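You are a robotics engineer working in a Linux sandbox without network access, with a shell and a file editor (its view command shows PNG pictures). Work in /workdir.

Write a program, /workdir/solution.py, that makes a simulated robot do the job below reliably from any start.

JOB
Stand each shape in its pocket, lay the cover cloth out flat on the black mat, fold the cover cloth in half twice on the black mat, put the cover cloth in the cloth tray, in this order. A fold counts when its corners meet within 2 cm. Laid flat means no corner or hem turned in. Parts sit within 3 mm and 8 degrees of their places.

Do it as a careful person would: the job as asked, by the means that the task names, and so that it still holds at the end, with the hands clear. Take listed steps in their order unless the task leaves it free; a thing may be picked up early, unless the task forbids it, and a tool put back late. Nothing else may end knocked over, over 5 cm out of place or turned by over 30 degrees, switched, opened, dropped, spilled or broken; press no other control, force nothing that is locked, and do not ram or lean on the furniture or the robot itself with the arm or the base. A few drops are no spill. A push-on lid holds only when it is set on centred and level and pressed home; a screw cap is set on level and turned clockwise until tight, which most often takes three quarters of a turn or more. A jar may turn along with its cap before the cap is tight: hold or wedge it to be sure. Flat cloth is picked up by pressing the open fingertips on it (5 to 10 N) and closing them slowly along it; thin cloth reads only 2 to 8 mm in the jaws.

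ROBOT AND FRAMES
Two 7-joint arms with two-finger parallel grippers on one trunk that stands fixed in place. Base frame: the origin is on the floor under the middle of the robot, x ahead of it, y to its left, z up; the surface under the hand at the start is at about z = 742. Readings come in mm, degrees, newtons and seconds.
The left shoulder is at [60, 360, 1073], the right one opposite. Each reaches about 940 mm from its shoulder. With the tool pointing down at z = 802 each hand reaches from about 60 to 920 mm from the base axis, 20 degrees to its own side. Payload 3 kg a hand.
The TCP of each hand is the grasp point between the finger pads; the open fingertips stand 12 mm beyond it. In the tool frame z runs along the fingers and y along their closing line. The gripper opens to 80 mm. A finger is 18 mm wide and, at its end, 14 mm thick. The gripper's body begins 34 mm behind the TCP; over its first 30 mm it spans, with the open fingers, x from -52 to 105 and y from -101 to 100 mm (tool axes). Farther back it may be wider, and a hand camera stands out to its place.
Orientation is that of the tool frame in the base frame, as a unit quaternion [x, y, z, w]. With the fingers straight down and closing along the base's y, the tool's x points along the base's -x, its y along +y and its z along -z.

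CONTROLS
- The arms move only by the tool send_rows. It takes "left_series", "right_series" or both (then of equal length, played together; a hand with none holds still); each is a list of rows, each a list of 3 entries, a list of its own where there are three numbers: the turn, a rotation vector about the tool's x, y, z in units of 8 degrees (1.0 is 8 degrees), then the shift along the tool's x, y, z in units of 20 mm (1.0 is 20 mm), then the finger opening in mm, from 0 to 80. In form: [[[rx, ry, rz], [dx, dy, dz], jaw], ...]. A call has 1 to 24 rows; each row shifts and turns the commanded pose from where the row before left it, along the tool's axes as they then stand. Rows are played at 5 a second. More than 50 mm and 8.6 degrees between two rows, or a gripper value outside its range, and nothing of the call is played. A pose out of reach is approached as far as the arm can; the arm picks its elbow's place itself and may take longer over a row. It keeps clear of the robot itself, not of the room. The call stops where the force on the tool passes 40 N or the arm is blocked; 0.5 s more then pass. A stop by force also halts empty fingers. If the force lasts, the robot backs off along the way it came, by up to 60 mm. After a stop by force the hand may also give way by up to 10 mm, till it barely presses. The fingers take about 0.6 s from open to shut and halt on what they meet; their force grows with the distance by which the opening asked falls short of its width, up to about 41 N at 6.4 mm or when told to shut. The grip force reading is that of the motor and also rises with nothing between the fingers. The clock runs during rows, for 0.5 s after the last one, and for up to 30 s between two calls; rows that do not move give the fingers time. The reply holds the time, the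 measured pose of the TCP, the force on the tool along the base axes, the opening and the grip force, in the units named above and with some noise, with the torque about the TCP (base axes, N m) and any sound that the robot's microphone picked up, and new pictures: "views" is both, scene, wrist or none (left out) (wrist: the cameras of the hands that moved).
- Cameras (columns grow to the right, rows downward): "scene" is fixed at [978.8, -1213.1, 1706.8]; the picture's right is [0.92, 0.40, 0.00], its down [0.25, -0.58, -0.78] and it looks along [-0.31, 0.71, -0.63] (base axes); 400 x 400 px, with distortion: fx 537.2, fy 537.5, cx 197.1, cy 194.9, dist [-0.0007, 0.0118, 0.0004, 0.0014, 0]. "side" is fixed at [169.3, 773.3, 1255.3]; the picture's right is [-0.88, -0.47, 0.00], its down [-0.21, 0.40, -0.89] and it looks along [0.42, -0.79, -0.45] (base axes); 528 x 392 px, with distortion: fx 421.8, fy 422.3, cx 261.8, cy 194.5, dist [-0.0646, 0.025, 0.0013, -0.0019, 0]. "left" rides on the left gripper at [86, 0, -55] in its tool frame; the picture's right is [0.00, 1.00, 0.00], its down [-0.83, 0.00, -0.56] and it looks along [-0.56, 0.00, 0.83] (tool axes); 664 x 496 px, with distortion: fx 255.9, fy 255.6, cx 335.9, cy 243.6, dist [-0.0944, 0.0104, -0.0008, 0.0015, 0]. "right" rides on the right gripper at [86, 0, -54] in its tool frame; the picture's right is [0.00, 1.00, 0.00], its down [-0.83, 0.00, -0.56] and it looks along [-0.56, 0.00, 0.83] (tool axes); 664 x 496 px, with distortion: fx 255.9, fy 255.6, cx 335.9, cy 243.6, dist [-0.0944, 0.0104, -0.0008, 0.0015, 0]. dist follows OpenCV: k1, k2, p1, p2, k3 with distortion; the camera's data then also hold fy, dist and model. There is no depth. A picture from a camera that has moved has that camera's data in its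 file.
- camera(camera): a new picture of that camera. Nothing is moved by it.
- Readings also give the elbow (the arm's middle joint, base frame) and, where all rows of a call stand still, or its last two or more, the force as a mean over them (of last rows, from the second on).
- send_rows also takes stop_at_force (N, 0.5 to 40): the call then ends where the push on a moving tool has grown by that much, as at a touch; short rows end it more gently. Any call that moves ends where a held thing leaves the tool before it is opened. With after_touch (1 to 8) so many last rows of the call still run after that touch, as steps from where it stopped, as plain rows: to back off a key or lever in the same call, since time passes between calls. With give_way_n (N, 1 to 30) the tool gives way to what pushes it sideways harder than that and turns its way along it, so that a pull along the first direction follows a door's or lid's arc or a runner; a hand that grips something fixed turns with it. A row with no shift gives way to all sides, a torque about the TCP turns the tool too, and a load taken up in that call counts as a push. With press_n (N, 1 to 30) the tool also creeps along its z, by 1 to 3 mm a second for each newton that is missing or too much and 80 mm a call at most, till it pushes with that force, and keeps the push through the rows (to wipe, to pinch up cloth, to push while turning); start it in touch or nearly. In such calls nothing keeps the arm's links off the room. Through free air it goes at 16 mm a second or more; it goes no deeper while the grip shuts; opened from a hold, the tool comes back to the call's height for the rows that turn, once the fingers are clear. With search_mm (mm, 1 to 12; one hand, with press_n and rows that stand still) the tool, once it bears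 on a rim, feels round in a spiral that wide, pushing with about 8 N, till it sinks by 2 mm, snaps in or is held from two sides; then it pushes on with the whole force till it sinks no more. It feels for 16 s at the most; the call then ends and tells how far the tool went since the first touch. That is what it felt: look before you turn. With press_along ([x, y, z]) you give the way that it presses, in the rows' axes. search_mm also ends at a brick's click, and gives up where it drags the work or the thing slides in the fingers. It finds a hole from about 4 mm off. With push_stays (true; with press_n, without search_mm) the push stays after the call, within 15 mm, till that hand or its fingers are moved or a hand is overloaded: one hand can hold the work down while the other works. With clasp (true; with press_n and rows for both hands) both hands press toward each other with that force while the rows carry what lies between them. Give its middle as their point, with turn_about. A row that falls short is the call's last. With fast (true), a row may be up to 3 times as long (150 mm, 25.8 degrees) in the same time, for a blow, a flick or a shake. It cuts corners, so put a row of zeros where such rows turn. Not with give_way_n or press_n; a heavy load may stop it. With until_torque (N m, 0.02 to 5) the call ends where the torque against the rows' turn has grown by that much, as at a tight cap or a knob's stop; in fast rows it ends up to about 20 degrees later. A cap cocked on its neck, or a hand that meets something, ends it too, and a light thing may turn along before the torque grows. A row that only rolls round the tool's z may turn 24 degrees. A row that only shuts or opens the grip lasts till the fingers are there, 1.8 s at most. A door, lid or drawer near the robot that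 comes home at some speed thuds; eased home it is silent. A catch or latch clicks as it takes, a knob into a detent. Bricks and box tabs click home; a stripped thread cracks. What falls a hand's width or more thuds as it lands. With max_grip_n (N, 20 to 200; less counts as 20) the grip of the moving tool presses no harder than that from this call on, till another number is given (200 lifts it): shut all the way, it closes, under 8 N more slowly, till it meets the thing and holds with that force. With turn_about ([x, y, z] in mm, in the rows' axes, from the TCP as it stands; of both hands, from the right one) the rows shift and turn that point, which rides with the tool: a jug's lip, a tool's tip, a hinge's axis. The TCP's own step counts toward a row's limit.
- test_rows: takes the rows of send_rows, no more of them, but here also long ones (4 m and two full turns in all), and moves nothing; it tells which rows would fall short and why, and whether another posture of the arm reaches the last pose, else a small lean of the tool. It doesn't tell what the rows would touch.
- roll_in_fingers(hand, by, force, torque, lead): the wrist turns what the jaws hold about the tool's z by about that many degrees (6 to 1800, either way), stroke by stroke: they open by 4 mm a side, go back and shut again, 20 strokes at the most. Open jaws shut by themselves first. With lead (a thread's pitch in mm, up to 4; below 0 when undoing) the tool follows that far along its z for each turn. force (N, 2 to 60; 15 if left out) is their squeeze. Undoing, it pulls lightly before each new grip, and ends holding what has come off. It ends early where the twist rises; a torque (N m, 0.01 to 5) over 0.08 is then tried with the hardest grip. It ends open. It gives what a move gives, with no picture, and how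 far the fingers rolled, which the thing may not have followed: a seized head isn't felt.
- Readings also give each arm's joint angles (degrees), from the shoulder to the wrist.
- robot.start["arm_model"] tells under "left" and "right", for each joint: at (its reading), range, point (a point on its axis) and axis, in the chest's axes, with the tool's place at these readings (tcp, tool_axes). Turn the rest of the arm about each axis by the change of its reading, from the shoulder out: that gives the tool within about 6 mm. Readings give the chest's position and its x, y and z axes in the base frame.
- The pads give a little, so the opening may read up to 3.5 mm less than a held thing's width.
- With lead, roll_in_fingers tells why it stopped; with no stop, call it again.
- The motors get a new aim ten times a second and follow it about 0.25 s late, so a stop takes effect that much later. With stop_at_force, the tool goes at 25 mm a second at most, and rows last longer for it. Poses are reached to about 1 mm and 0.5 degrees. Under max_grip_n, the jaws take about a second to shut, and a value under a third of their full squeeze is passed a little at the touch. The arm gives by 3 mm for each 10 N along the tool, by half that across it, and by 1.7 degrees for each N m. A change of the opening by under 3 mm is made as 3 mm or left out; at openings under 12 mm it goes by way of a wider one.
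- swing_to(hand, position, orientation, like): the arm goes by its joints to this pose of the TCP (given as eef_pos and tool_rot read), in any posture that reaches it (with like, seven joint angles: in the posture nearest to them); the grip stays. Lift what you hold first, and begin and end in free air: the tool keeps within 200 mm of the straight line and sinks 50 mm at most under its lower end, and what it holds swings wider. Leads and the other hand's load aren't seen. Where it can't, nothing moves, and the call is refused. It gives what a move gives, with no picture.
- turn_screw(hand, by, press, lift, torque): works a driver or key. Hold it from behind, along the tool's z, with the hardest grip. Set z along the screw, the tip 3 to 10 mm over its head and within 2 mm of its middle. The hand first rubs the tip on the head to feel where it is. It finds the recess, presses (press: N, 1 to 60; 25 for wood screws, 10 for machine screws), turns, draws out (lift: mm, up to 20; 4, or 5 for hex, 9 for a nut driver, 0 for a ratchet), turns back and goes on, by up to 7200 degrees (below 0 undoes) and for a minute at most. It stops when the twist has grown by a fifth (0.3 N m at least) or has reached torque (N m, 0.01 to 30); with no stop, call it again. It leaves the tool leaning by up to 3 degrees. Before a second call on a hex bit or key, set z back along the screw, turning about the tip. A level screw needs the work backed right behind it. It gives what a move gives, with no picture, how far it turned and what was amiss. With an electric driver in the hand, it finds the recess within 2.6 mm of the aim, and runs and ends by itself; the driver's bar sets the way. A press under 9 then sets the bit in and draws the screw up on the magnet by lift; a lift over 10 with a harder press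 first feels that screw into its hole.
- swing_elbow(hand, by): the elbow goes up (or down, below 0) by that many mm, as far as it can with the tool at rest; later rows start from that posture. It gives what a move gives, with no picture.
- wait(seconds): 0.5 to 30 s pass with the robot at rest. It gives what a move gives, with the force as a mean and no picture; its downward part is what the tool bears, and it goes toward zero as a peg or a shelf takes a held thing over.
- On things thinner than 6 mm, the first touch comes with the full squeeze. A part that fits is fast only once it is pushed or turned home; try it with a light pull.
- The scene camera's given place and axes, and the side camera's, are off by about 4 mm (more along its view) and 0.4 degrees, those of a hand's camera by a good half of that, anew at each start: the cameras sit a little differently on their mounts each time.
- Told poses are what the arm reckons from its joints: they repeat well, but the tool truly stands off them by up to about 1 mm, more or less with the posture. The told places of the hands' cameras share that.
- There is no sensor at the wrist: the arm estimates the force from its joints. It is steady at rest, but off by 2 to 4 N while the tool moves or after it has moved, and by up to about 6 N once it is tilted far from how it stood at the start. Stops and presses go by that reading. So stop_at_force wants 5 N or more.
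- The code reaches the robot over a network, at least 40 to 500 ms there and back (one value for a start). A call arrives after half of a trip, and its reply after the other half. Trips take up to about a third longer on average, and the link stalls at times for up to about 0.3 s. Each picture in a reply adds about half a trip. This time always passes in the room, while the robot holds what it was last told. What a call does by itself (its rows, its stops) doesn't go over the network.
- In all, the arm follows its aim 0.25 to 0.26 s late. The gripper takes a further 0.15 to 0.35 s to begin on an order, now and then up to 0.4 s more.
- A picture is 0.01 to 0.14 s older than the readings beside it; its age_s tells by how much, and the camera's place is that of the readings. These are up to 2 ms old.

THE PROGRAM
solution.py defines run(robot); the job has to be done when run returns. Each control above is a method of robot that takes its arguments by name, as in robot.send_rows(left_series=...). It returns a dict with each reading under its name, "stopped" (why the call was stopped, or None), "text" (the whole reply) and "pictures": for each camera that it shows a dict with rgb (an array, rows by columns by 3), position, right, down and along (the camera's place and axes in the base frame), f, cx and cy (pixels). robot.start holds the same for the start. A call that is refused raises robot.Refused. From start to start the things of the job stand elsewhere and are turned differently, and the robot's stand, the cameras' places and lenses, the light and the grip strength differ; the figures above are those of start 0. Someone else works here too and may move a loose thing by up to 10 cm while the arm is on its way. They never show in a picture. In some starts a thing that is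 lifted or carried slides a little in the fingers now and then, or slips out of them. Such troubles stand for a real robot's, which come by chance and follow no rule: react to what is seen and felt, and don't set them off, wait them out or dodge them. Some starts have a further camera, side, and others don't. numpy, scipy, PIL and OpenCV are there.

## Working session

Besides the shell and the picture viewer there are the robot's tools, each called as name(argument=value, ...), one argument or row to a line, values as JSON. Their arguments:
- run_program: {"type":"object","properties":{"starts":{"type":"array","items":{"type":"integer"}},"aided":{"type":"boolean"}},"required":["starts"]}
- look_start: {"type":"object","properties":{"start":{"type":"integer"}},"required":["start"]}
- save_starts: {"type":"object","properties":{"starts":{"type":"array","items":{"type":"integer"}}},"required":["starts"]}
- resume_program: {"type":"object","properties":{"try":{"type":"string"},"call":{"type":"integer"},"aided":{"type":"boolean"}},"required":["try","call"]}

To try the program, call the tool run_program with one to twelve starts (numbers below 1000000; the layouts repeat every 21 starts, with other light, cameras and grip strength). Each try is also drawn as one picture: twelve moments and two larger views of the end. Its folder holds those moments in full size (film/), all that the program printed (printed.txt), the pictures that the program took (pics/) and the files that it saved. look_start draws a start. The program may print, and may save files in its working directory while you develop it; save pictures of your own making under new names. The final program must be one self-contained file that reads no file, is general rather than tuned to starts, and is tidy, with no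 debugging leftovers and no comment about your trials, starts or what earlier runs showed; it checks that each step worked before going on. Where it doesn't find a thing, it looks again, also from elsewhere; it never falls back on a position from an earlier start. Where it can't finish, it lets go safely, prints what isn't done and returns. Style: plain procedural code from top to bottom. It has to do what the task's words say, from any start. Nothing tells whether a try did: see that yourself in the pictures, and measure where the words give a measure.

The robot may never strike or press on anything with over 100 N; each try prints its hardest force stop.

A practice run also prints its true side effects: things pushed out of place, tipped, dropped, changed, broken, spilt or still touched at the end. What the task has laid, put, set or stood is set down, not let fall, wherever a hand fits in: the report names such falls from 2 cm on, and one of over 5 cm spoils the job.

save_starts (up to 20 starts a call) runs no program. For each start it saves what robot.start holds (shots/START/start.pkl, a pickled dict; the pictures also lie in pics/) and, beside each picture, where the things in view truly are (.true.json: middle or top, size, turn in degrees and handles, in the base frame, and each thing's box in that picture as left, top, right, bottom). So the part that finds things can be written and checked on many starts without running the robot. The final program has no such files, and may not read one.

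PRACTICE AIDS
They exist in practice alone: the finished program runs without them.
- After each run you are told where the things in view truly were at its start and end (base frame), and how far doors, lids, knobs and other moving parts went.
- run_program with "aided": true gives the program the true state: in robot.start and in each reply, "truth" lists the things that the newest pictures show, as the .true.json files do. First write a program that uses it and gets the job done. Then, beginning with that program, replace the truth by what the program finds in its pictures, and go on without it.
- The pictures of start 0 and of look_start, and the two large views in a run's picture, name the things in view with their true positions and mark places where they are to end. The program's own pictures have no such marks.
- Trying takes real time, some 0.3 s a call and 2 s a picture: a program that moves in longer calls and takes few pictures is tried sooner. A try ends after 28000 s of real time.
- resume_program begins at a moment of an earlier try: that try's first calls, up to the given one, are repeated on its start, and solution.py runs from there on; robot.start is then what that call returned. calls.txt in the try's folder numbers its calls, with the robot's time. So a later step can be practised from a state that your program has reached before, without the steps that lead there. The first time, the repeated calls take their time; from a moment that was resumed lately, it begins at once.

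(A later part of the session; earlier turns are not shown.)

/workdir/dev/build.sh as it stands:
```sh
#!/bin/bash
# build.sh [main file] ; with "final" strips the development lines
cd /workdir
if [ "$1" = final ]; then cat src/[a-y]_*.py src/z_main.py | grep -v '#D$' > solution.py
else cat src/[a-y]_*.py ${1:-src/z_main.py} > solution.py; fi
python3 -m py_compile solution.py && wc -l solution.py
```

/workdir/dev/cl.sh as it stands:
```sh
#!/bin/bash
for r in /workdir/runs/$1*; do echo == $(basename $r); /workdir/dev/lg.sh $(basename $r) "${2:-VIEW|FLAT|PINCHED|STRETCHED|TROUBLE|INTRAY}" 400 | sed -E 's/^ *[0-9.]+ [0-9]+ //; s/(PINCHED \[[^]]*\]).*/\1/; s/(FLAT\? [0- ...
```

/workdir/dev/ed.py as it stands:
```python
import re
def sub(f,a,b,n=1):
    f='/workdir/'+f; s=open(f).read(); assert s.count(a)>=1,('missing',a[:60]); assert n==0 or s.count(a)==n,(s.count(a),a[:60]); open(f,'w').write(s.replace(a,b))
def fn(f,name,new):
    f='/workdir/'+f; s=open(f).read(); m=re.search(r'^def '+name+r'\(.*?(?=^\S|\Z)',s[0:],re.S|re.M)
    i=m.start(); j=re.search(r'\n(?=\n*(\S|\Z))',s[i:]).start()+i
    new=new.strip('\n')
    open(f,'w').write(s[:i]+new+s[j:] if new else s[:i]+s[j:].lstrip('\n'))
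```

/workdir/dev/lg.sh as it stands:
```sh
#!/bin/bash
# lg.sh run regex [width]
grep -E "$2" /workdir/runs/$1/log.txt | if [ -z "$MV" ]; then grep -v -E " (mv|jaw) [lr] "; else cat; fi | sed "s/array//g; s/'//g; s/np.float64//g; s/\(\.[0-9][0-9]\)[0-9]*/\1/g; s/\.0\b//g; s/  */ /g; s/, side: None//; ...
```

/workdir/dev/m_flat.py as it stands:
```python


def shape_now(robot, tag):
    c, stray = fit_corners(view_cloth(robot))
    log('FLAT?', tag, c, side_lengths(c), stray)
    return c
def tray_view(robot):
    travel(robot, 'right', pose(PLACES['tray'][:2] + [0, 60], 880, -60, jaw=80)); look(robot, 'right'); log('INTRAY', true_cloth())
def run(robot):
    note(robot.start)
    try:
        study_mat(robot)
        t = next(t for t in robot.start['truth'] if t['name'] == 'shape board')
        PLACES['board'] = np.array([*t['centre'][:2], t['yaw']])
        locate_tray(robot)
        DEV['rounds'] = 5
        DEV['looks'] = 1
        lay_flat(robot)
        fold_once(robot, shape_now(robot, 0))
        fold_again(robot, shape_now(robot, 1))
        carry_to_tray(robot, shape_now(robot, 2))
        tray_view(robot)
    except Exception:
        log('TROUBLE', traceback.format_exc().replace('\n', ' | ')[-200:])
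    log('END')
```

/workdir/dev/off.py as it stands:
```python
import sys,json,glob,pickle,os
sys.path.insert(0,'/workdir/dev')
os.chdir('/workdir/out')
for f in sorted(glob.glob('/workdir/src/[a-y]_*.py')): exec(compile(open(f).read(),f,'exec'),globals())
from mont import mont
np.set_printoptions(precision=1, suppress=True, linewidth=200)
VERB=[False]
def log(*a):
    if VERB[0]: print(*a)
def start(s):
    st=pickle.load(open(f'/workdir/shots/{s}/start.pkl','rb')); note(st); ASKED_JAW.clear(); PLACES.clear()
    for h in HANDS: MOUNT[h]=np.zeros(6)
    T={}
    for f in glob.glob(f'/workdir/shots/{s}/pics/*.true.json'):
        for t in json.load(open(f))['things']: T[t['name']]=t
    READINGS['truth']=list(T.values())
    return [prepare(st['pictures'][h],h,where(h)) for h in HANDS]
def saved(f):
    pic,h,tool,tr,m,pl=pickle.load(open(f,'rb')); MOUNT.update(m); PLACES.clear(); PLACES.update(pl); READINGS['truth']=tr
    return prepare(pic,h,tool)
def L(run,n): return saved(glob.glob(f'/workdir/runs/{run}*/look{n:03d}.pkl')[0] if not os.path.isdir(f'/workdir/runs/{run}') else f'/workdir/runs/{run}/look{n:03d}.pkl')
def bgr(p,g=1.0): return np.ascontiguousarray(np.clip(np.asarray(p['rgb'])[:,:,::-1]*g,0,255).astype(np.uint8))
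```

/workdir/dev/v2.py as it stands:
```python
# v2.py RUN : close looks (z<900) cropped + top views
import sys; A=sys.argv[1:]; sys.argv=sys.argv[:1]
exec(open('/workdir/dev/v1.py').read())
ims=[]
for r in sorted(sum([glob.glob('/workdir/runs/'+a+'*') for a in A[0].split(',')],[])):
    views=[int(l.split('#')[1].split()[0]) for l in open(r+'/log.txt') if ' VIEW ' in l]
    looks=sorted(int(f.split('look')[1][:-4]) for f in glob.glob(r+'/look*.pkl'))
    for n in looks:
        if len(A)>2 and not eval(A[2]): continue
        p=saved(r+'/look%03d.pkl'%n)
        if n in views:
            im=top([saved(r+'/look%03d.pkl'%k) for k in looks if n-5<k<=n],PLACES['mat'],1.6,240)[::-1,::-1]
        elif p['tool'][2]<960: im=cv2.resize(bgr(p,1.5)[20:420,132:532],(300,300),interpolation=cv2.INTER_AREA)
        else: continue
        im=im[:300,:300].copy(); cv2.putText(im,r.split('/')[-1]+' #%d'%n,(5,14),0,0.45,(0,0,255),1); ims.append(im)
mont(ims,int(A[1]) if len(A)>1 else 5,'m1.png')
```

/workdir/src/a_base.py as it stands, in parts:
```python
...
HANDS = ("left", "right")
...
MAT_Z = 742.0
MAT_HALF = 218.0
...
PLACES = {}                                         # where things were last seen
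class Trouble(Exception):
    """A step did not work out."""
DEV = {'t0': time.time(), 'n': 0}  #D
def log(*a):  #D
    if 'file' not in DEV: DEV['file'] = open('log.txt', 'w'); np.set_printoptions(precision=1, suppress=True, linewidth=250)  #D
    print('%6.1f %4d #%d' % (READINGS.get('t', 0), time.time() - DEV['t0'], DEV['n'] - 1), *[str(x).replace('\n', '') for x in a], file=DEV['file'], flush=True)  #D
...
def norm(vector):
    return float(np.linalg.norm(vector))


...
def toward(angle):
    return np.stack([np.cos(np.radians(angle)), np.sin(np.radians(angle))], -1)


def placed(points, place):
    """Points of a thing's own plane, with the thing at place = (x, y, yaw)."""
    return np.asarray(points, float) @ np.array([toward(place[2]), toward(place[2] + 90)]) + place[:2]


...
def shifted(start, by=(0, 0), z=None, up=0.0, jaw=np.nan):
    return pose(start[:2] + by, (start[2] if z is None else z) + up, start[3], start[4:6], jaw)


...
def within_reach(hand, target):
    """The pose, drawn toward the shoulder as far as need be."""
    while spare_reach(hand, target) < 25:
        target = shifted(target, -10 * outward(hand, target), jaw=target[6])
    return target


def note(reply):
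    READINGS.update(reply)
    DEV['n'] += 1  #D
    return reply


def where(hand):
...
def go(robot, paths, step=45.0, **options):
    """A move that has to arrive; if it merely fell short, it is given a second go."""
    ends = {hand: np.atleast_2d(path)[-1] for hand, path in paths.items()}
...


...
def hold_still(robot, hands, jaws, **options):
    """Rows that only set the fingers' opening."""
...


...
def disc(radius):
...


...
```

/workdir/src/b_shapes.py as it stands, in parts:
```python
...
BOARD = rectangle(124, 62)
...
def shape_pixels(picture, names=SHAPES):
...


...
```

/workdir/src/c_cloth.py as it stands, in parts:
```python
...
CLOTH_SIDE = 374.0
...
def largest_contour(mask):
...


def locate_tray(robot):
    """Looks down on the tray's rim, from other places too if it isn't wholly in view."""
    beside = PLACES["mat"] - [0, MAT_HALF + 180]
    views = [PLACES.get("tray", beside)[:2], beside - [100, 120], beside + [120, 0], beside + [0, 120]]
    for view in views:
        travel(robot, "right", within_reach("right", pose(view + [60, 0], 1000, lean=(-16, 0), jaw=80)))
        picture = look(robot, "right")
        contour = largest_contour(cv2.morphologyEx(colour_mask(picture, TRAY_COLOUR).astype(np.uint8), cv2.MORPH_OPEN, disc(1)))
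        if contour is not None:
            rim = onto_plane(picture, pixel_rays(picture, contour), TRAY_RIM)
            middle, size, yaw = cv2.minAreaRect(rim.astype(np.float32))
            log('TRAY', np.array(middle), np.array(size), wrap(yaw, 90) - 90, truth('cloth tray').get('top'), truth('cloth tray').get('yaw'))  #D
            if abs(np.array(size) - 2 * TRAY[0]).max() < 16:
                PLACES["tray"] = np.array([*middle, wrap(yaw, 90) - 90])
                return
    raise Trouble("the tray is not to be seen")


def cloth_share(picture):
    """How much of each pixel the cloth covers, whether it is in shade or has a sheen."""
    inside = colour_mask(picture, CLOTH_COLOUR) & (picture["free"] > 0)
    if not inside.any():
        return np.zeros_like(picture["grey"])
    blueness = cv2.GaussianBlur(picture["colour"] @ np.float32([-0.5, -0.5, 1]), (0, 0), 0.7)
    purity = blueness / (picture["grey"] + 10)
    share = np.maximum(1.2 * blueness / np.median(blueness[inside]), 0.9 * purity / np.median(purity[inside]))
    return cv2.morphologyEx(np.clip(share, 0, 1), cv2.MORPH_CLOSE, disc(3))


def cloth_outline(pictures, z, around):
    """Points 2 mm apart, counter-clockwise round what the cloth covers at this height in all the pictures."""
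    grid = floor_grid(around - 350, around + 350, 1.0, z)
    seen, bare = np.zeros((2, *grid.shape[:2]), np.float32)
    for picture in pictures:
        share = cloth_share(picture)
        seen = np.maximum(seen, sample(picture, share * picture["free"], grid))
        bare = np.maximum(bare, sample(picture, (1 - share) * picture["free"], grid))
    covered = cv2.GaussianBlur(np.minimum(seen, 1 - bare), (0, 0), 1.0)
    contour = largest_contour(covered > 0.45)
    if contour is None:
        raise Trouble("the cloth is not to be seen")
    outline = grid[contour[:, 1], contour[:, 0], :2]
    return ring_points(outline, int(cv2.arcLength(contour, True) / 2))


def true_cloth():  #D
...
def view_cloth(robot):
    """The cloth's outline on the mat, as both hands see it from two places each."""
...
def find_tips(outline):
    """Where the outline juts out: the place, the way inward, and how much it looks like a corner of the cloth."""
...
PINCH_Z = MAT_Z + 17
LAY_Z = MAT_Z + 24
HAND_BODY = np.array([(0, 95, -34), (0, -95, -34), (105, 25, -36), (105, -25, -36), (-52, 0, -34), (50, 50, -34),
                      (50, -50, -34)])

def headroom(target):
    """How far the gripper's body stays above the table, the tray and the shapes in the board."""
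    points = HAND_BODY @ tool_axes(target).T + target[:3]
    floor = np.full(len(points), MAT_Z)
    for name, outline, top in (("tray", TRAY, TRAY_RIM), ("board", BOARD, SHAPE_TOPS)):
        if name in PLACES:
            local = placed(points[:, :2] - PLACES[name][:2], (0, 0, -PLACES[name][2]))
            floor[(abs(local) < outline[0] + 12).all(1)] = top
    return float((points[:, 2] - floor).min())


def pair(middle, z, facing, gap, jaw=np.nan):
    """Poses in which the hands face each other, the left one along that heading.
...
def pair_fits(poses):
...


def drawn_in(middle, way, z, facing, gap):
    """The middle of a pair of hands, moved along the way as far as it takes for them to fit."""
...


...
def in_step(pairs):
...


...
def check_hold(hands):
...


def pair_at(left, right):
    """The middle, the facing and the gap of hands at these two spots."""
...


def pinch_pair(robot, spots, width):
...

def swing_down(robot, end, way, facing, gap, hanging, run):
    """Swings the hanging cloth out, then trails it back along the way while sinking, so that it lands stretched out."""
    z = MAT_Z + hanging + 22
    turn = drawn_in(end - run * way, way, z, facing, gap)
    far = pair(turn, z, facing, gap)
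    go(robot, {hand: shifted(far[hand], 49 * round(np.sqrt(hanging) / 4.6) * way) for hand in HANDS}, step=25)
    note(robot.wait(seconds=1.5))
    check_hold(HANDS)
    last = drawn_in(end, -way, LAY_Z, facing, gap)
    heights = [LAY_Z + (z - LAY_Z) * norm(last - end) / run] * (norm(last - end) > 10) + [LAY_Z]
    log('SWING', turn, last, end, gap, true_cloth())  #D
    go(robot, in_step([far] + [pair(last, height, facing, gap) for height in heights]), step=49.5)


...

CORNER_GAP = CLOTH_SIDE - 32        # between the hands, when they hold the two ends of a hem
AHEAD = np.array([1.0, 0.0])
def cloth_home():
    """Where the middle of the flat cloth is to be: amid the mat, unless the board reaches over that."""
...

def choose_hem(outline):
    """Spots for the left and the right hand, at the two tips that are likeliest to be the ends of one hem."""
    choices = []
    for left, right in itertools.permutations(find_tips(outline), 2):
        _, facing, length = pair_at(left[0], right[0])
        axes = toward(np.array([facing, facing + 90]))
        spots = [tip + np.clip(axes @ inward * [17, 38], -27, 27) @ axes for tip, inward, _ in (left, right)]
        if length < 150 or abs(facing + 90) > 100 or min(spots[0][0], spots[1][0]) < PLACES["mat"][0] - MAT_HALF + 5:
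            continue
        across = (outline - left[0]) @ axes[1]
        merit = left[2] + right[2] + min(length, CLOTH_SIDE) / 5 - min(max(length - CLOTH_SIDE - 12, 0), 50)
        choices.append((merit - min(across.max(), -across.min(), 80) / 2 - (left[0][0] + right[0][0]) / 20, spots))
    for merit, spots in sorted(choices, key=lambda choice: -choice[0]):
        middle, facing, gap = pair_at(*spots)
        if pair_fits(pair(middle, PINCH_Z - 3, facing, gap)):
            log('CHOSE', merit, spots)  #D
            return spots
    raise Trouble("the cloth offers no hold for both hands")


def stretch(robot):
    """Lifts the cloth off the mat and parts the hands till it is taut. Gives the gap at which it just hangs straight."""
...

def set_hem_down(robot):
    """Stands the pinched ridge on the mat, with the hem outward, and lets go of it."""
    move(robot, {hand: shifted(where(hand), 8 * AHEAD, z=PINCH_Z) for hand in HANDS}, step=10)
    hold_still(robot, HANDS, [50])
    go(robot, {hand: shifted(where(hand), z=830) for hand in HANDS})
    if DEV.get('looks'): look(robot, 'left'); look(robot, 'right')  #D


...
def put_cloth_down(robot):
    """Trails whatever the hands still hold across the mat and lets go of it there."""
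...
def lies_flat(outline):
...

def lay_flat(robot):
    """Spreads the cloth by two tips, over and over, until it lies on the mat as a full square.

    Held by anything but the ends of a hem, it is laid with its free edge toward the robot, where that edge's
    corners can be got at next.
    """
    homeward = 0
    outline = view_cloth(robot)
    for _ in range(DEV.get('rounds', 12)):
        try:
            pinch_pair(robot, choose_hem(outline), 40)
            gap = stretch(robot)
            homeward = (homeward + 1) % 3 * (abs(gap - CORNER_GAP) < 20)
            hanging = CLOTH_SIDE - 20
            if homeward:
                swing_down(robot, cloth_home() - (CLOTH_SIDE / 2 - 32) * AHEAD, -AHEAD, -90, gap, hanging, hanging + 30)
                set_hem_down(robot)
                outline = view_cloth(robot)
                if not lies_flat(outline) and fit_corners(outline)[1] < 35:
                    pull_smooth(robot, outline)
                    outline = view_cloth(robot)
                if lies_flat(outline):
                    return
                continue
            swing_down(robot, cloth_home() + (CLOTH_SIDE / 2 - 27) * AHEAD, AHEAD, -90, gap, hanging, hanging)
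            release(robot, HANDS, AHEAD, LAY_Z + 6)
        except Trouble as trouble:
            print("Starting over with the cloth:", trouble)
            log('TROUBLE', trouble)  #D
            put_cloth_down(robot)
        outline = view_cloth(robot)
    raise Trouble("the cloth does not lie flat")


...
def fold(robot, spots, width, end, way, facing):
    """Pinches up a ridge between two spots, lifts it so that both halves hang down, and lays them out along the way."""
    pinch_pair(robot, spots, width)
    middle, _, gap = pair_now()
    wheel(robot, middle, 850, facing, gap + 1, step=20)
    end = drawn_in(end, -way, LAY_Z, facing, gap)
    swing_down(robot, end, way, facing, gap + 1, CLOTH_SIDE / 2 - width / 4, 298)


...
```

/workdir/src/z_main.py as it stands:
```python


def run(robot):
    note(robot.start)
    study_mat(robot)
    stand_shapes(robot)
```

resume_program(
  try="039_start3",
  call=44,
  aided=true,
)

```text
start 3: the program ran to its end; ended at 197 s after 69 calls; force stops 0; side effects: none; picture: runs/043_start3/film.png
truly, at the start (base frame, mm): shape board middle [800.0, 294.0, 750.0], turned -6.0 degrees; square prism middle [454.0, 169.0, 762.0], turned 92.0 degrees; thick cylinder middle [556.0, 293.0, 758.0], turned -72.0 degrees; hexagonal prism middle [573.0, 365.0, 761.0], turned -162.0 degrees; triangular prism middle [355.0, 214.0, 760.0], turned 18.0 degrees; thin cylinder middle [444.0, 274.0, 765.0], turned 112.0 degrees; flat slab middle [420.0, 372.0, 758.0], turned -19.0 degrees; diamond prism middle [483.0, 380.0, 760.0], turned -74.0 degrees; oval prism middle [499.0, 452.0, 759.0], turned 85.0 degrees; cover cloth middle [560.0, -111.0, 763.0], its own corners [[511.0, 2.0, 743.0],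 [482.0, -145.0, 758.0], [596.0, -145.0, 792.0], [633.0, -44.0, 743.0]], 23% lying open; black mat top [580.0, -70.0, 742.0], turned -90.0 degrees; cloth tray top [510.0, -473.0, 744.0], turned -79.0 degrees; cloth tray middle [510.0, -473.0, 757.0], turned -79.0 degrees
truly, at the end (base frame, mm): shape board middle [800.0, 294.0, 750.0], turned -6.0 degrees; square prism middle [454.0, 169.0, 762.0], turned 92.0 degrees; thick cylinder middle [556.0, 293.0, 758.0], turned -72.0 degrees; hexagonal prism middle [573.0, 365.0, 761.0], turned -162.0 degrees; triangular prism middle [355.0, 214.0, 760.0], turned 18.0 degrees; thin cylinder middle [444.0, 274.0, 765.0], turned 112.0 degrees; flat slab middle [420.0, 372.0, 758.0], turned -19.0 degrees; diamond prism middle [483.0, 380.0, 760.0], turned -74.0 degrees; oval prism middle [499.0, 452.0, 759.0], turned 85.0 degrees; cover cloth middle [550.0, -68.0, 744.0], its own corners [[733.0, 115.0, 751.0], [396.0, 101.0, 743.0], [408.0, -258.0, 743.0], [731.0, -249.0, 743.0]], 89% lying open; black mat top [580.0, -70.0, 742.0], turned -90.0 degrees; cloth tray top [510.0, -473.0, 744.0], turned -79.0 degrees; cloth tray middle [510.0, -473.0, 757.0], turned -79.0 degrees
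```

```bash
cd /workdir; dev/cl.sh 043 "VIEW|FLAT|PINCHED|TROUBLE|DOWN|STRETCHED"; python3 dev/v2.py 043 6 "n>6"
```

```text
== 043_start3
#6 VIEW ([[774,62,743 542,89,760 575,-278,743 687,-135,753]],0.57,780) FLAT? 0 [272.5 382.1 200.9 319.6] 31.44 P [1.8,1.6] gap 350.60 #17 DOWN ([[753,132,751 431,111,774 437,-258,787 770,-231,743]],0.88,803) #21 DOWN ([[752,132,751 384,104,743 414,-261,743 770,-231,743]],0.96,757)
#27 VIEW ([[752,132,751 384,104,743 414,-261,743 770,-231,743]],0.96,757) FLAT? 0 [368.6 369. 364.4 363.3] 7.25 P [1.8,1.6] gap 353.30 #38 DOWN ([[741,133,751 416,111,770 425,-263,782 758,-232,743]],0.89,796) #42 DOWN ([[742,133,751 381,103,743 394,-256,743 758,-232,743]],0.95,761)
#48 VIEW ([[742,133,751 381,103,743 394,-256,743 758,-232,743]],0.95,761) FLAT? 0 [360.9 371.1 367.1 366.3] 9.25 P [2.1,2.1] gap 352.90 #59 DOWN ([[733,114,751 422,108,794 427,-262,807 731,-249,743]],0.83,823) #63 DOWN ([[733,115,751 396,101,743 408,-258,743 731,-249,743]],0.89,762)
#69 VIEW ([[733,115,751 396,101,743 408,-258,743 731,-249,743]],0.89,762) FLAT? 0 [343.8 374. 339.6 364.2] 5.46 
```

View /workdir/out/m1.png

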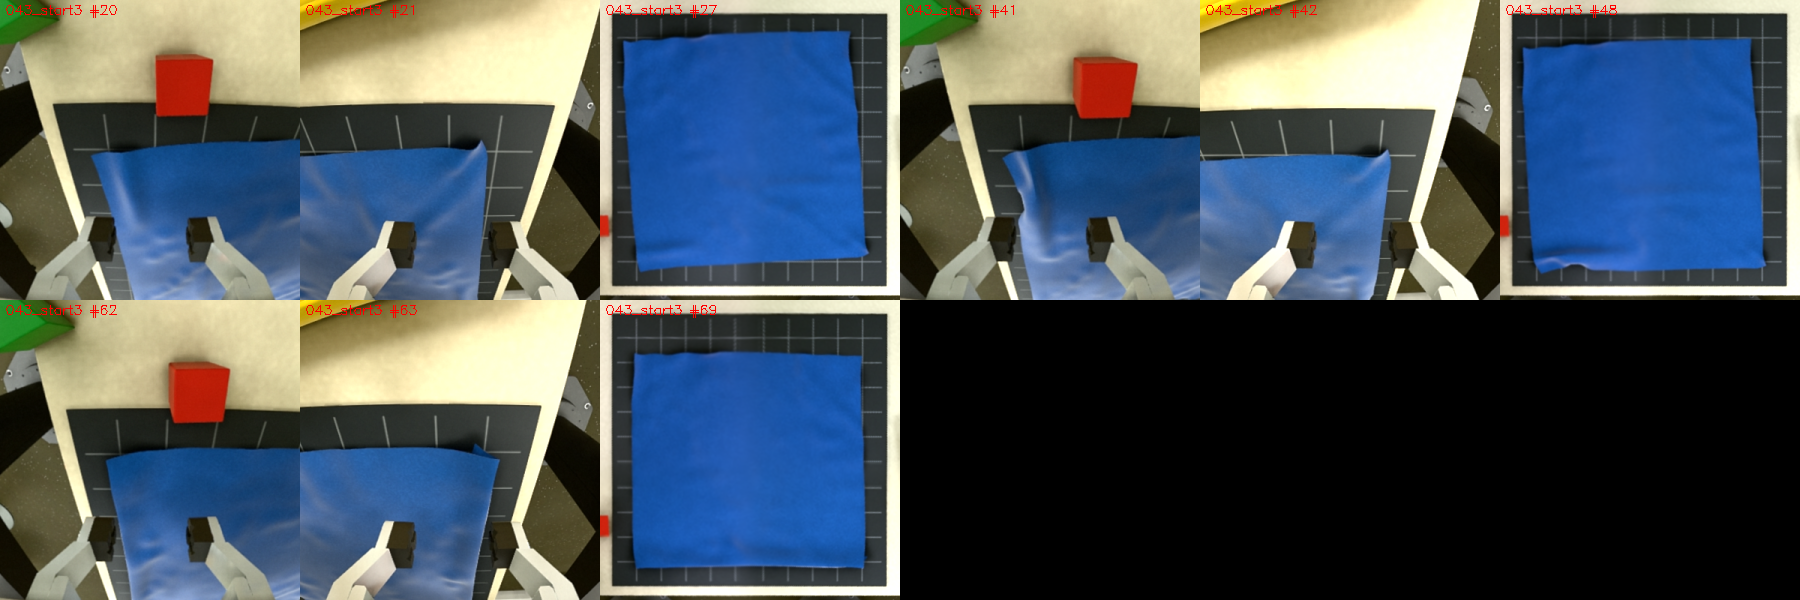

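```bash
cd /workdir && MV=1 dev/lg.sh 039_start12 "#9[2-6] " 140 | cut -d' ' -f4- | head -12; cat > /tmp/p.py <<'EOF'
exec(open('/workdir/dev/ed.py').read())
f='src/c_cloth.py'
fn(f,'swing_down','''
def swing_down(robot, end, end_z, way, facing, gap, hanging, run):
    """Swings the hanging cloth out, then trails it back along the way while sinking, so that it lands stretched out."""
    z = MAT_Z + hanging + 22
    turn = drawn_in(end - run * way, way, z, facing, gap)
    far = pair(turn, z, facing, gap)
    go(robot, {hand: shifted(far[hand], 49 * round(np.sqrt(hanging) / 4.6) * way) for hand in HANDS}, step=25)
    note(robot.wait(seconds=1.5))
    check_hold(HANDS)
    last = drawn_in(end, -way, end_z, facing, gap)
    log('SWING', turn, last, end, gap, true_cloth())  #D
    go(robot, in_step([far, pair(last, end_z, facing, gap)]), step=49.5)
''')
fn(f,'choose_hem','''
def choose_hem(outline, tried):
    """Spots for the left and the right hand, at the two tips that are likeliest to be the ends of one hem.

    Tips where the fingers have just been count less. Also tells whether both look like corners of the cloth.
    """
    choices = []
    for left, right in itertools.permutations(find_tips(outline), 2):
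        _, facing, length = pair_at(left[0], right[0])
        axes = toward(np.array([facing, facing + 90]))
        spots = [tip + np.clip(axes @ inward * [17, 51], -HEM_BITE, HEM_BITE) @ axes for tip, inward, _ in (left, right)]
        if length < 150 or abs(facing + 90) > 100 or min(spots[0][0], spots[1][0]) < PLACES["mat"][0] - MAT_HALF + 20:
            continue
        across = (outline - left[0]) @ axes[1]
        merit = left[2] + right[2] + min(length, CLOTH_SIDE) / 5 - min(max(length - CLOTH_SIDE - 12, 0), 50)
        merit -= min(across.max(), -across.min(), 80) / 2 + (left[0][0] + right[0][0]) / 20
        merit -= 15 * sum(norm(spot - old) < 50 for spot in spots for old in tried) ** 2
        choices.append((merit, spots, min(left[2], right[2]) > -12 and across.mean() > 0))
    for merit, spots, cornered in sorted(choices, key=lambda choice: -choice[0]):
        middle, facing, gap = pair_at(*spots)
        if pair_fits(pair(middle, PINCH_Z - 3, facing, gap)):
            log('CHOSE', merit, spots, cornered)  #D
            return spots, cornered
    raise Trouble("the cloth offers no hold for both hands")
''')
fn(f,'set_hem_down','')
fn(f,'lay_flat','''
def lay_flat(robot):
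    """Spreads the cloth by two tips, over and over, until it lies on the mat as a full square.

    Laid away from the robot, it offers the corners of its free edge. Held by those and laid toward the robot,
    it comes to lie flat, and the pinched hem springs outward as the fingers open.
    """
    homeward, tried = False, []
    for _ in range(DEV.get('rounds', 16)):
        try:
            outline = view_cloth(robot)
            if lies_flat(outline):
                return
            spots, cornered = choose_hem(outline, tried)
            tried += spots
            pinch_pair(robot, spots, 40)
            tried = []
            gap = stretch(robot)
            homeward = cornered and abs(gap - CORNER_GAP) < 16 and not homeward
            way = -AHEAD if homeward else AHEAD
            hanging = CLOTH_SIDE - HEM_BITE
            swing_down(robot, cloth_home() + (CLOTH_SIDE / 2 - HEM_BITE - 12) * way, 800, way, -90, gap, hanging, hanging + 10)
            hold_still(robot, HANDS, [40])
            tried = [] if homeward else [where(hand)[:2] for hand in HANDS]
            go(robot, {hand: within_reach(hand, shifted(where(hand), z=850)) for hand in HANDS})
        except Trouble as trouble:
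            print("Starting over with the cloth:", trouble)
            log('TROUBLE', trouble)  #D
            put_cloth_down(robot)
    raise Trouble("the cloth does not lie flat")
''')
sub(f,'CORNER_GAP = CLOTH_SIDE - 32 ','HEM_BITE = 36.0                     # from a hem to the ridge that is pinched up beside it\nCORNER_GAP = CLOTH_SIDE - 28 ')
sub(f,"swing_down(robot, end, way, facing, gap + 1,","swing_down(robot, end, LAY_Z, way, facing, gap + 1,")
sub(f,"(50, -50, -34)])","(50, -50, -34), (0, 32, -10), (0, -32, -10)])")
sub(f,"    return cv2.morphologyEx(np.clip(share, 0, 1), cv2.MORPH_CLOSE, disc(3))","""    share *= 1 - cv2.dilate(shape_pixels(picture, ("slab", "oval")), disc(2))
    return cv2.morphologyEx(np.clip(share, 0, 1), cv2.MORPH_CLOSE, disc(3))""")
sub(f,"    contour = largest_contour(covered > 0.45)","    contour = largest_contour((covered > 0.45) & ~lies_over(grid[..., :2], \"board\", BOARD))")
sub(f,"def locate_tray(robot):",'''def lies_over(points, name, outline, margin=0.0):
    return (abs(placed(points - PLACES[name][:2], (0, 0, -PLACES[name][2]))) < outline[0] + margin).all(-1)


def locate_tray(robot):''')
sub(f,"""            local = placed(points[:, :2] - PLACES[name][:2], (0, 0, -PLACES[name][2]))
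            floor[(abs(local) < outline[0] + 12).all(1)] = top""","""            floor[lies_over(points[:, :2], name, outline, 12)] = top""")
sub('dev/m_flat.py',"DEV['rounds'] = 5","DEV['rounds'] = 8")
EOF
python3 /tmp/p.py && dev/build.sh dev/m_flat.py; head -c 2500 out/summ.txt
```

```text
#92 jaw l [(31.33), (22.66), (14), 0] [821.7, 129.1, 757.3] F [-0.2, 1, 7.4] w 3.8 3.9 
#92 jaw r [(31.33), (22.66), (14), 0] [588.4, -66.9, 755.9] F [0.3, 1.2, 7.3] w 3 4 
#92 PINCHED [3.8, 3] ([[632, -90, 743], [768, -211, 763], [583, -71, 742], [813, 138, 742]], 0.44, 783)
#93 mv l [822, 129, 880, -140, 3, 3, 0] err [-0.5 1.1 -5.7 0.2 -0.3 -0.2] F [0.5, -0.8, 0.7] w 3.8 3 q [12, 61, 10, 53, -13, 65, -1
#93 mv r [588, -67, 880, 40, 0, 0, 0] err [-0.2 0.2 -3.1 -0. -0.2 -0.4] F [1, 1, -0.8] w 2.3 2.7 q [24, 25, 5, 115, -4, 41, -8] 
#94 mv l [600, 82, 1130, -90, 0, 0, 0] err [ 0.1 -0.9 -0.4 0. -0.1 0.4] F [1.4, -1.2, -0.1] w 3.4 2.2 q [17, 9, 11, 99, -2, 73, -
#94 mv r [600, -223, 1130, 90, 0, 0, 0] err [ 0.7 -0.6 -0.3 0.2 -0. 0.2] F [-0.2, 2.7, -0.6] w 2.3 2.5 q [10, 0, 4, 110, 0, 70, -
#95 stopped: stopped in row 2 (left hand): the held thing left the tool; 
#95 mv l [600, 194, 1130, -90, 0, 0, 0] err [ 0.7 -82.4 1.1 -0.1 0. 0.3] F [0.1, -0.9, -0.7] w 0 22.8 q [15, 6, 10, 102, -2, 72, 
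#95 mv r [600, -335, 1130, 90, 0, 0, 0] err [-0.5 81.2 -0.4 -0.2 0.2 0.2] F [0.9, 3.4, 1.7] w 2.3 2.2 q [8, -2, 3, 112, 0, 70, -7
#95 STRETCHED 358.30
#96 mv l [600, 109, 1130, -90, 0, 0, 0] err [ 0.1 -0.3 0. -0.2 -0.1 0.4] F [0, -0.3, -1] w 0 22.3 q [15, 7, 10, 101, -2, 72, -64]
1510 solution.py
== start 0 ['scene', 'right', 'left', 'side'] [547.3, 204.3, 1063.9] [584.6, -224.0, 1065.7] [0.3, 0.1, 1073.0] [1.0, -0.0004, 0.0] 255.9
   shape board [741.0, 105.0, 751.0] [248.0, 124.0, 20.0] -60.0 1
   square prism [500.0, 380.0, 762.0] [28.0, 28.0, 45.0] 132.0 0
   thick cylinder [572.0, 217.0, 758.0] [40.0, 40.0, 36.0] 169.0 0
   hexagonal prism [534.0, 96.0, 761.0] [38.0, 33.0, 42.0] 65.0 0
   triangular prism [684.0, 389.0, 760.0] [38.0, 33.0, 40.0] 170.0 0
   thin cylinder [472.0, 102.0, 765.0] [24.0, 24.0, 50.0] -111.0 0
   flat slab [515.0, 281.0, 758.0] [18.0, 44.0, 36.0] -95.0 0
   diamond prism [464.0, -1.0, 762.0] [28.0, 46.0, 40.0] -75.0 0
   oval prism [473.0, 220.0, 759.0] [27.0, 44.0, 38.0] 159.0 0
   cover cloth [594.0, -132.0, 762.0] [[491.0, -52.0, 745.0], [531.0, -189.0, 743.0], [580.0, -170.0, 776.0], [683.0, -46.0, 750.0]] 0.29 814.0
   black mat [630.0, -170.0, 742.0] [436.0, 436.0] -90.0 None
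   cloth tray [631.0, -571.0, 744.0] [244.0, 244.0] -85.0 None
== start 1 ['scene', 'right', 'left', 'side'] [663.4, 215.8, 1075.0] [647.6, -253.2, 987.8] [-0.2, -0.0, 1073.2] [1.0, -0.0004, 0.0] 255.9
   shape board [876.0, 182.0, 750.0] [248.0, 124.0, 20.0] -151.0 0
   square prism [659.0, 365.0, 762.0] [28.0, 28.0, 45.0] 83.0 0
   thick cylinder [511.0, 91.0, 758.0] [40.0, 40.0, 36.0] -86.0 0
   hexagonal prism [580.0, 108.0, 761.0] [38.0, 33.0, 42.0] -123.0 0
   triangular prism [564.0, 367.0, 760.0] [38.0, 33.0, 40.0] -61.0 0
   thin cylinder [609.0, 238.0, 765.0] [24.0, 24.0, 50.0] -160.0 0
   flat slab [659.0, 160.0, 758.0] [18.0, 44.0, 36.0] -115.0 0
   diamond prism [519.0, 246.0, 760.0] [28.0, 46.0, 40.0] -91.0 0
   oval prism [666.0, 245.0, 759.0] [27.0, 44.0, 38.0] 172.0 0
   cover cloth [682.0, -222.0, 762.0] [[623.0, -106.0, 745.0], [589.0, -262.0, 743.0], [719.0, -285.0, 788.0], [757.0, -219.0, 743.0]] 0.29 807.0
   black mat [680.0, -170.0, 742.0] [436.0, 436.0] -90.0 None
   cloth tray [641.0, -596.0, 757.0] [250.0, 250.0, 35.0] -108.0 0
== start 2 ['scene', 'right', 'left', 'side'] [564.2, 307.3, 1016.5] [576.8, -230.1, 993.2] [-0.0, 0.0, 1073.0] [1.0, 0.0, 0.0] 255.9
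   shape board [736.0, 241.0, 750.0] [248.0, 124.0, 20.0] 104.0 0
   square prism [538.0, 293.0, 762.0] [28.0, 28.0, 45.0] 84.0 0
   thick cylinder [577.0, 105.0, 758.0] [40.0, 40.0, 36.0] 131.0 0
   hexagonal prism [581.0, 240.0, 761.0] [38.0, 33.0, 42.0] -102.0 0
   triangular prism [580.0, 401.0, 760.0] [38.0, 33.0, 40.0] 83.0 0
   thin cylinder [590.0, 31
```

run_program(
  starts=[12,2,5,10],
  aided=true,
)

```text
start 12: the program ran to its end; ended at 332 s after 175 calls; force stops 0; side effects: none; picture: runs/044_start12/film.png
truly, at the start (base frame, mm): shape board middle [723.0, 368.0, 750.0], turned -94.0 degrees; square prism middle [664.0, 194.0, 762.0], turned -112.0 degrees; thick cylinder middle [456.0, 492.0, 758.0], turned 112.0 degrees; hexagonal prism middle [541.0, 353.0, 761.0], turned -157.0 degrees; triangular prism middle [478.0, 427.0, 760.0], turned -163.0 degrees; thin cylinder middle [482.0, 224.0, 765.0], turned 75.0 degrees; flat slab middle [540.0, 251.0, 758.0], turned 104.0 degrees; diamond prism middle [560.0, 483.0, 760.0], turned 147.0 degrees; oval prism middle [482.0, 332.0, 759.0], turned -173.0 degrees; cover cloth middle [667.0, -122.0, 763.0], its own corners [[551.0, -58.0, 749.0], [630.0, -185.0, 744.0], [656.0, -141.0, 796.0], [719.0, -9.0, 743.0]], 26% lying open; black mat top [630.0, -70.0, 742.0], turned -90.0 degrees; cloth tray top [557.0, -464.0, 744.0], turned -91.0 degrees; cloth tray middle [557.0, -464.0, 757.0], turned -91.0 degrees
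truly, at the end (base frame, mm): shape board middle [723.0, 368.0, 750.0], turned -94.0 degrees; square prism middle [664.0, 194.0, 762.0], turned -112.0 degrees; thick cylinder middle [456.0, 492.0, 758.0], turned 112.0 degrees; hexagonal prism middle [541.0, 353.0, 761.0], turned -157.0 degrees; triangular prism middle [478.0, 427.0, 760.0], turned -163.0 degrees; thin cylinder middle [482.0, 224.0, 765.0], turned 75.0 degrees; flat slab middle [540.0, 251.0, 758.0], turned 104.0 degrees; diamond prism middle [560.0, 483.0, 760.0], turned 147.0 degrees; oval prism middle [482.0, 332.0, 759.0], turned -173.0 degrees; cover cloth middle [657.0, -93.0, 747.0], its own corners [[511.0, -56.0, 743.0], [765.0, 32.0, 761.0], [726.0, -226.0, 777.0], [485.0, -241.0, 743.0]], 68% lying open; black mat top [630.0, -70.0, 742.0], turned -90.0 degrees; cloth tray top [557.0, -464.0, 744.0], turned -91.0 degrees; cloth tray middle [557.0, -464.0, 757.0], turned -91.0 degrees
Starting over with the cloth: the cloth is not in the fingers

start 2: the program ran to its end; ended at 333 s after 172 calls; force stops 0; side effects: none; picture: runs/044_start2/film.png
truly, at the start (base frame, mm): shape board middle [736.0, 241.0, 750.0], turned 104.0 degrees; square prism middle [538.0, 293.0, 762.0], turned 84.0 degrees; thick cylinder middle [577.0, 105.0, 758.0], turned 131.0 degrees; hexagonal prism middle [581.0, 240.0, 761.0], turned -102.0 degrees; triangular prism middle [580.0, 401.0, 760.0], turned 83.0 degrees; thin cylinder middle [590.0, 313.0, 765.0], turned -20.0 degrees; flat slab middle [589.0, 178.0, 758.0], turned -120.0 degrees; diamond prism middle [480.0, 333.0, 760.0], turned 120.0 degrees; oval prism middle [517.0, 395.0, 759.0], turned 76.0 degrees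; cover cloth middle [670.0, -238.0, 763.0], its own corners [[564.0, -150.0, 746.0], [592.0, -306.0, 743.0], [686.0, -263.0, 796.0], [719.0, -133.0, 745.0]], 29% lying open; black mat top [680.0, -170.0, 742.0], turned -90.0 degrees; cloth tray top [675.0, -579.0, 744.0], turned -98.0 degrees; cloth tray middle [675.0, -579.0, 757.0], turned -98.0 degrees
truly, at the end (base frame, mm): shape board middle [736.0, 241.0, 750.0], turned 104.0 degrees; square prism middle [538.0, 293.0, 762.0], turned 84.0 degrees; thick cylinder middle [577.0, 105.0, 758.0], turned 131.0 degrees; hexagonal prism middle [581.0, 240.0, 761.0], turned -102.0 degrees; triangular prism middle [580.0, 401.0, 760.0], turned 83.0 degrees; thin cylinder middle [590.0, 313.0, 765.0], turned -20.0 degrees; flat slab middle [589.0, 178.0, 758.0], turned -120.0 degrees; diamond prism middle [480.0, 333.0, 760.0], turned 120.0 degrees; oval prism middle [517.0, 395.0, 759.0], turned 76.0 degrees; cover cloth middle [824.0, -156.0, 753.0], its own corners [[762.0, -112.0, 743.0], [825.0, 79.0, 741.0], [684.0, -232.0, 743.0], [786.0, -249.0, 743.0]], 33% lying open; black mat top [680.0, -170.0, 742.0], turned -90.0 degrees; cloth tray top [675.0, -579.0, 744.0], turned -98.0 degrees; cloth tray middle [675.0, -579.0, 757.0], turned -98.0 degrees
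Starting over with the cloth: a hand did not get to its place

start 5: the program ran to its end; ended at 309 s after 176 calls; force stops 0; side effects: none; picture: runs/044_start5/film.png
truly, at the start (base frame, mm): shape board middle [726.0, 286.0, 750.0], turned -138.0 degrees; square prism middle [538.0, 350.0, 762.0], turned 6.0 degrees; thick cylinder middle [480.0, 256.0, 758.0], turned -84.0 degrees; hexagonal prism middle [514.0, 175.0, 761.0], turned 121.0 degrees; triangular prism middle [444.0, 339.0, 760.0], turned -114.0 degrees; thin cylinder middle [558.0, 244.0, 765.0], turned 81.0 degrees; flat slab middle [442.0, 179.0, 758.0], turned -108.0 degrees; diamond prism middle [512.0, 408.0, 760.0], turned -23.0 degrees; oval prism middle [674.0, 461.0, 759.0], turned -97.0 degrees; cover cloth middle [652.0, -38.0, 763.0], its own corners [[544.0, 43.0, 750.0], [596.0, -104.0, 743.0], [652.0, -55.0, 793.0], [719.0, 68.0, 743.0]], 28% lying open; black mat top [630.0, -70.0, 742.0], turned -90.0 degrees; cloth tray top [572.0, -492.0, 744.0], turned -102.0 degrees; cloth tray middle [572.0, -492.0, 757.0], turned -102.0 degrees
truly, at the end (base frame, mm): shape board middle [726.0, 286.0, 750.0], turned -138.0 degrees; square prism middle [538.0, 350.0, 762.0], turned 6.0 degrees; thick cylinder middle [480.0, 256.0, 758.0], turned -84.0 degrees; hexagonal prism middle [514.0, 175.0, 761.0], turned 121.0 degrees; triangular prism middle [444.0, 339.0, 760.0], turned -114.0 degrees; thin cylinder middle [558.0, 244.0, 765.0], turned 81.0 degrees; flat slab middle [442.0, 179.0, 758.0], turned -108.0 degrees; diamond prism middle [512.0, 408.0, 760.0], turned -23.0 degrees; oval prism middle [674.0, 461.0, 759.0], turned -97.0 degrees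; cover cloth middle [645.0, -74.0, 743.0], its own corners [[756.0, -255.0, 754.0], [470.0, -258.0, 743.0], [468.0, 112.0, 745.0], [749.0, 102.0, 747.0]], 87% lying open; black mat top [630.0, -70.0, 742.0], turned -90.0 degrees; cloth tray top [572.0, -492.0, 744.0], turned -102.0 degrees; cloth tray middle [572.0, -492.0, 757.0], turned -102.0 degrees

start 10: the program ran to its end; ended at 328 s after 172 calls; force stops 0; side effects: none; picture: runs/044_start10/film.png
truly, at the start (base frame, mm): shape board middle [717.0, 381.0, 750.0], turned 87.0 degrees; square prism middle [552.0, 249.0, 762.0], turned -32.0 degrees; thick cylinder middle [409.0, 282.0, 758.0], turned -133.0 degrees; hexagonal prism middle [594.0, 314.0, 761.0], turned -158.0 degrees; triangular prism middle [430.0, 370.0, 760.0], turned -165.0 degrees; thin cylinder middle [506.0, 491.0, 765.0], turned 116.0 degrees; flat slab middle [615.0, 215.0, 758.0], turned 167.0 degrees; diamond prism middle [490.0, 183.0, 760.0], turned 64.0 degrees; oval prism middle [536.0, 409.0, 759.0], turned 4.0 degrees; cover cloth middle [564.0, -75.0, 762.0], its own corners [[487.0, 4.0, 743.0], [483.0, -103.0, 744.0], [565.0, -98.0, 793.0], [671.0, -4.0, 745.0]], 29% lying open; black mat top [580.0, -70.0, 742.0], turned -90.0 degrees; cloth tray top [559.0, -477.0, 744.0], turned -71.0 degrees
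truly, at the end (base frame, mm): shape board middle [717.0, 381.0, 750.0], turned 87.0 degrees; square prism middle [552.0, 249.0, 762.0], turned -32.0 degrees; thick cylinder middle [409.0, 282.0, 758.0], turned -133.0 degrees; hexagonal prism middle [594.0, 314.0, 761.0], turned -158.0 degrees; triangular prism middle [430.0, 370.0, 760.0], turned -165.0 degrees; thin cylinder middle [506.0, 491.0, 765.0], turned 116.0 degrees; flat slab middle [615.0, 215.0, 758.0], turned 167.0 degrees; diamond prism middle [490.0, 183.0, 760.0], turned 64.0 degrees; oval prism middle [536.0, 409.0, 759.0], turned 4.0 degrees; cover cloth middle [598.0, -68.0, 744.0], its own corners [[416.0, -252.0, 743.0], [706.0, -245.0, 744.0], [702.0, 113.0, 744.0], [426.0, 115.0, 749.0]], 86% lying open; black mat top [580.0, -70.0, 742.0], turned -90.0 degrees; cloth tray top [559.0, -477.0, 744.0], turned -71.0 degrees; cloth tray middle [559.0, -477.0, 757.0], turned -71.0 degrees
Starting over with the cloth: a hand did not get to its place
```

```bash
cd /workdir; cat > dev/cs.sh <<'EOF'
#!/bin/bash
/workdir/dev/cl.sh $1 "VIEW|FLAT|PINCHED|STRETCHED|TROUBLE|INTRAY|CHOSE" 40 | sed -E 's/VIEW \(\[\[[^]]*\]\],/(/; s/ #[0-9]+ CHOSE (-?[0-9]+)[^TF]*([TF])(rue|alse)/ \1\2/; s/\.[0-9]*( |\])/\1/g; s/FLAT\? //; s/TROUBLE.*Trouble:/!!/'
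EOF
chmod +x dev/cs.sh; dev/cs.sh 044; python3 dev/v1.py 044 2.6 8
```

```text
== 044_start10
#24 (0.29,813) [247 183 198 180] 31 -56F P [9.9,6] gap 233.60
#43 (0.38,792) [319 257 236 208] 37 -42F P [3.5,3] gap 281.10
#62 (0.61,769) [331 217 321 304] 24 -65F P [4.1,3] gap 254.90
#81 (0.46,796) [217 265 226 336] 29 -63F P [3.7,3] gap 292.40
#100 (0.65,780) [292 284 299 323 ] 20 -24T P [5.1,6] #107 TROUBLE a hand did not get to its place
#121 (0.3,784) [206 243 104 346] 39 -87F P [1.6,1] gap 334.00
#140 (0.67,767) [198 348 328 377] 20 -12F P [3.2,4] gap 321.90
#159 (0.84,765) [311 358 325 368] 9 -2F P [2.1,1] gap 336 #172 !! the cloth does not lie flat |  
== 044_start12
#26 (0.26,814) [258 200 183 146] 46 -71T P [8,2] gap 275.60
#45 (0.38,785) [271 150 204 352] 27 -69F P [4.6,2] gap 288.50
#64 (0.41,779) [283 164 195 358] 32 -141F P [4.6,3] gap 290.4
#83 (0.44,795) [294 131 241 386] 39 -90F P [3.8,1] gap 282.30
#102 (0.54,783) [207 270 302 372] 36 -55F P [2.3,1] gap 306.80
#121 (0.72,772) [346 281 318 323] 11 -36F P [2.7,6] gap 259.90
#140 (0.82,772) [327 368 315 347] 45 -37F P [7.2,2] gap 364 #148 TROUBLE the cloth is not in the fingers
#162 (0.24,801) [241 186 157 163] 31 -42F P [7.2,3] gap 249 #175 !! the cloth does not lie flat |  
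== 044_start2
#24 (0.29,807) [251 150 219 165] 29 -36F P [4,2] gap 250.00
#44 (0.61,792) [283 239 301 374] 36 -44F P [6.2,2] gap 348.80
#64 (0.83,759) [299 357 332 370] 9 -1T P [2.2,1] gap 338.31
#83 (0.9,770) [337 372 338 364] 15 3F P [2.2,2] gap 339.00
#102 (0.81,758) [289 366 318 369] 6 -21F P [2.4,5] #107 TROUBLE a hand did not get to its place
#121 (0.23,811) [235 155 170 134] 12 -63F P [7,2] gap 227.40
#140 (0.32,794) [247 129 225 309] 59 -177F P [2.2,3] gap 187.20
#159 (0.34,789) [252 74 314 278] 22 -67F P [4.6,1] gap 464 #172 !! the cloth does not lie flat |  
== 044_start5
#24 (0.28,809) [259 213 204 118] 34 -38T P [2.2,2] gap 247.00
#43 (0.54,792) [298 281 213 321] 21 -31F P [1.8,0] P [1.8,5] gap 344.10
#65 (0.85,770) [323 371 325 365] 11 0F P [1.8,0] P [1.8,1] gap 347.60
#87 (0.86,765) [317 367 327 373 ] 9 -1F P [1.8,3] gap 342.40
#106 (0.86,764) [317 375 329 371] 9 13T P [1.6,1] gap 341.20
#125 (0.91,771) [323 371 362 376] 30 10T P [2.2,2] gap 325.20
#144 (0.87,760) [327 371 320 373] 8 -20F P [1.8,2] gap 341.90
#163 (0.86,764) [322 373 328 373] 9 6F P [2,2] gap 338 #176 !! the cloth does not lie flat |  
```

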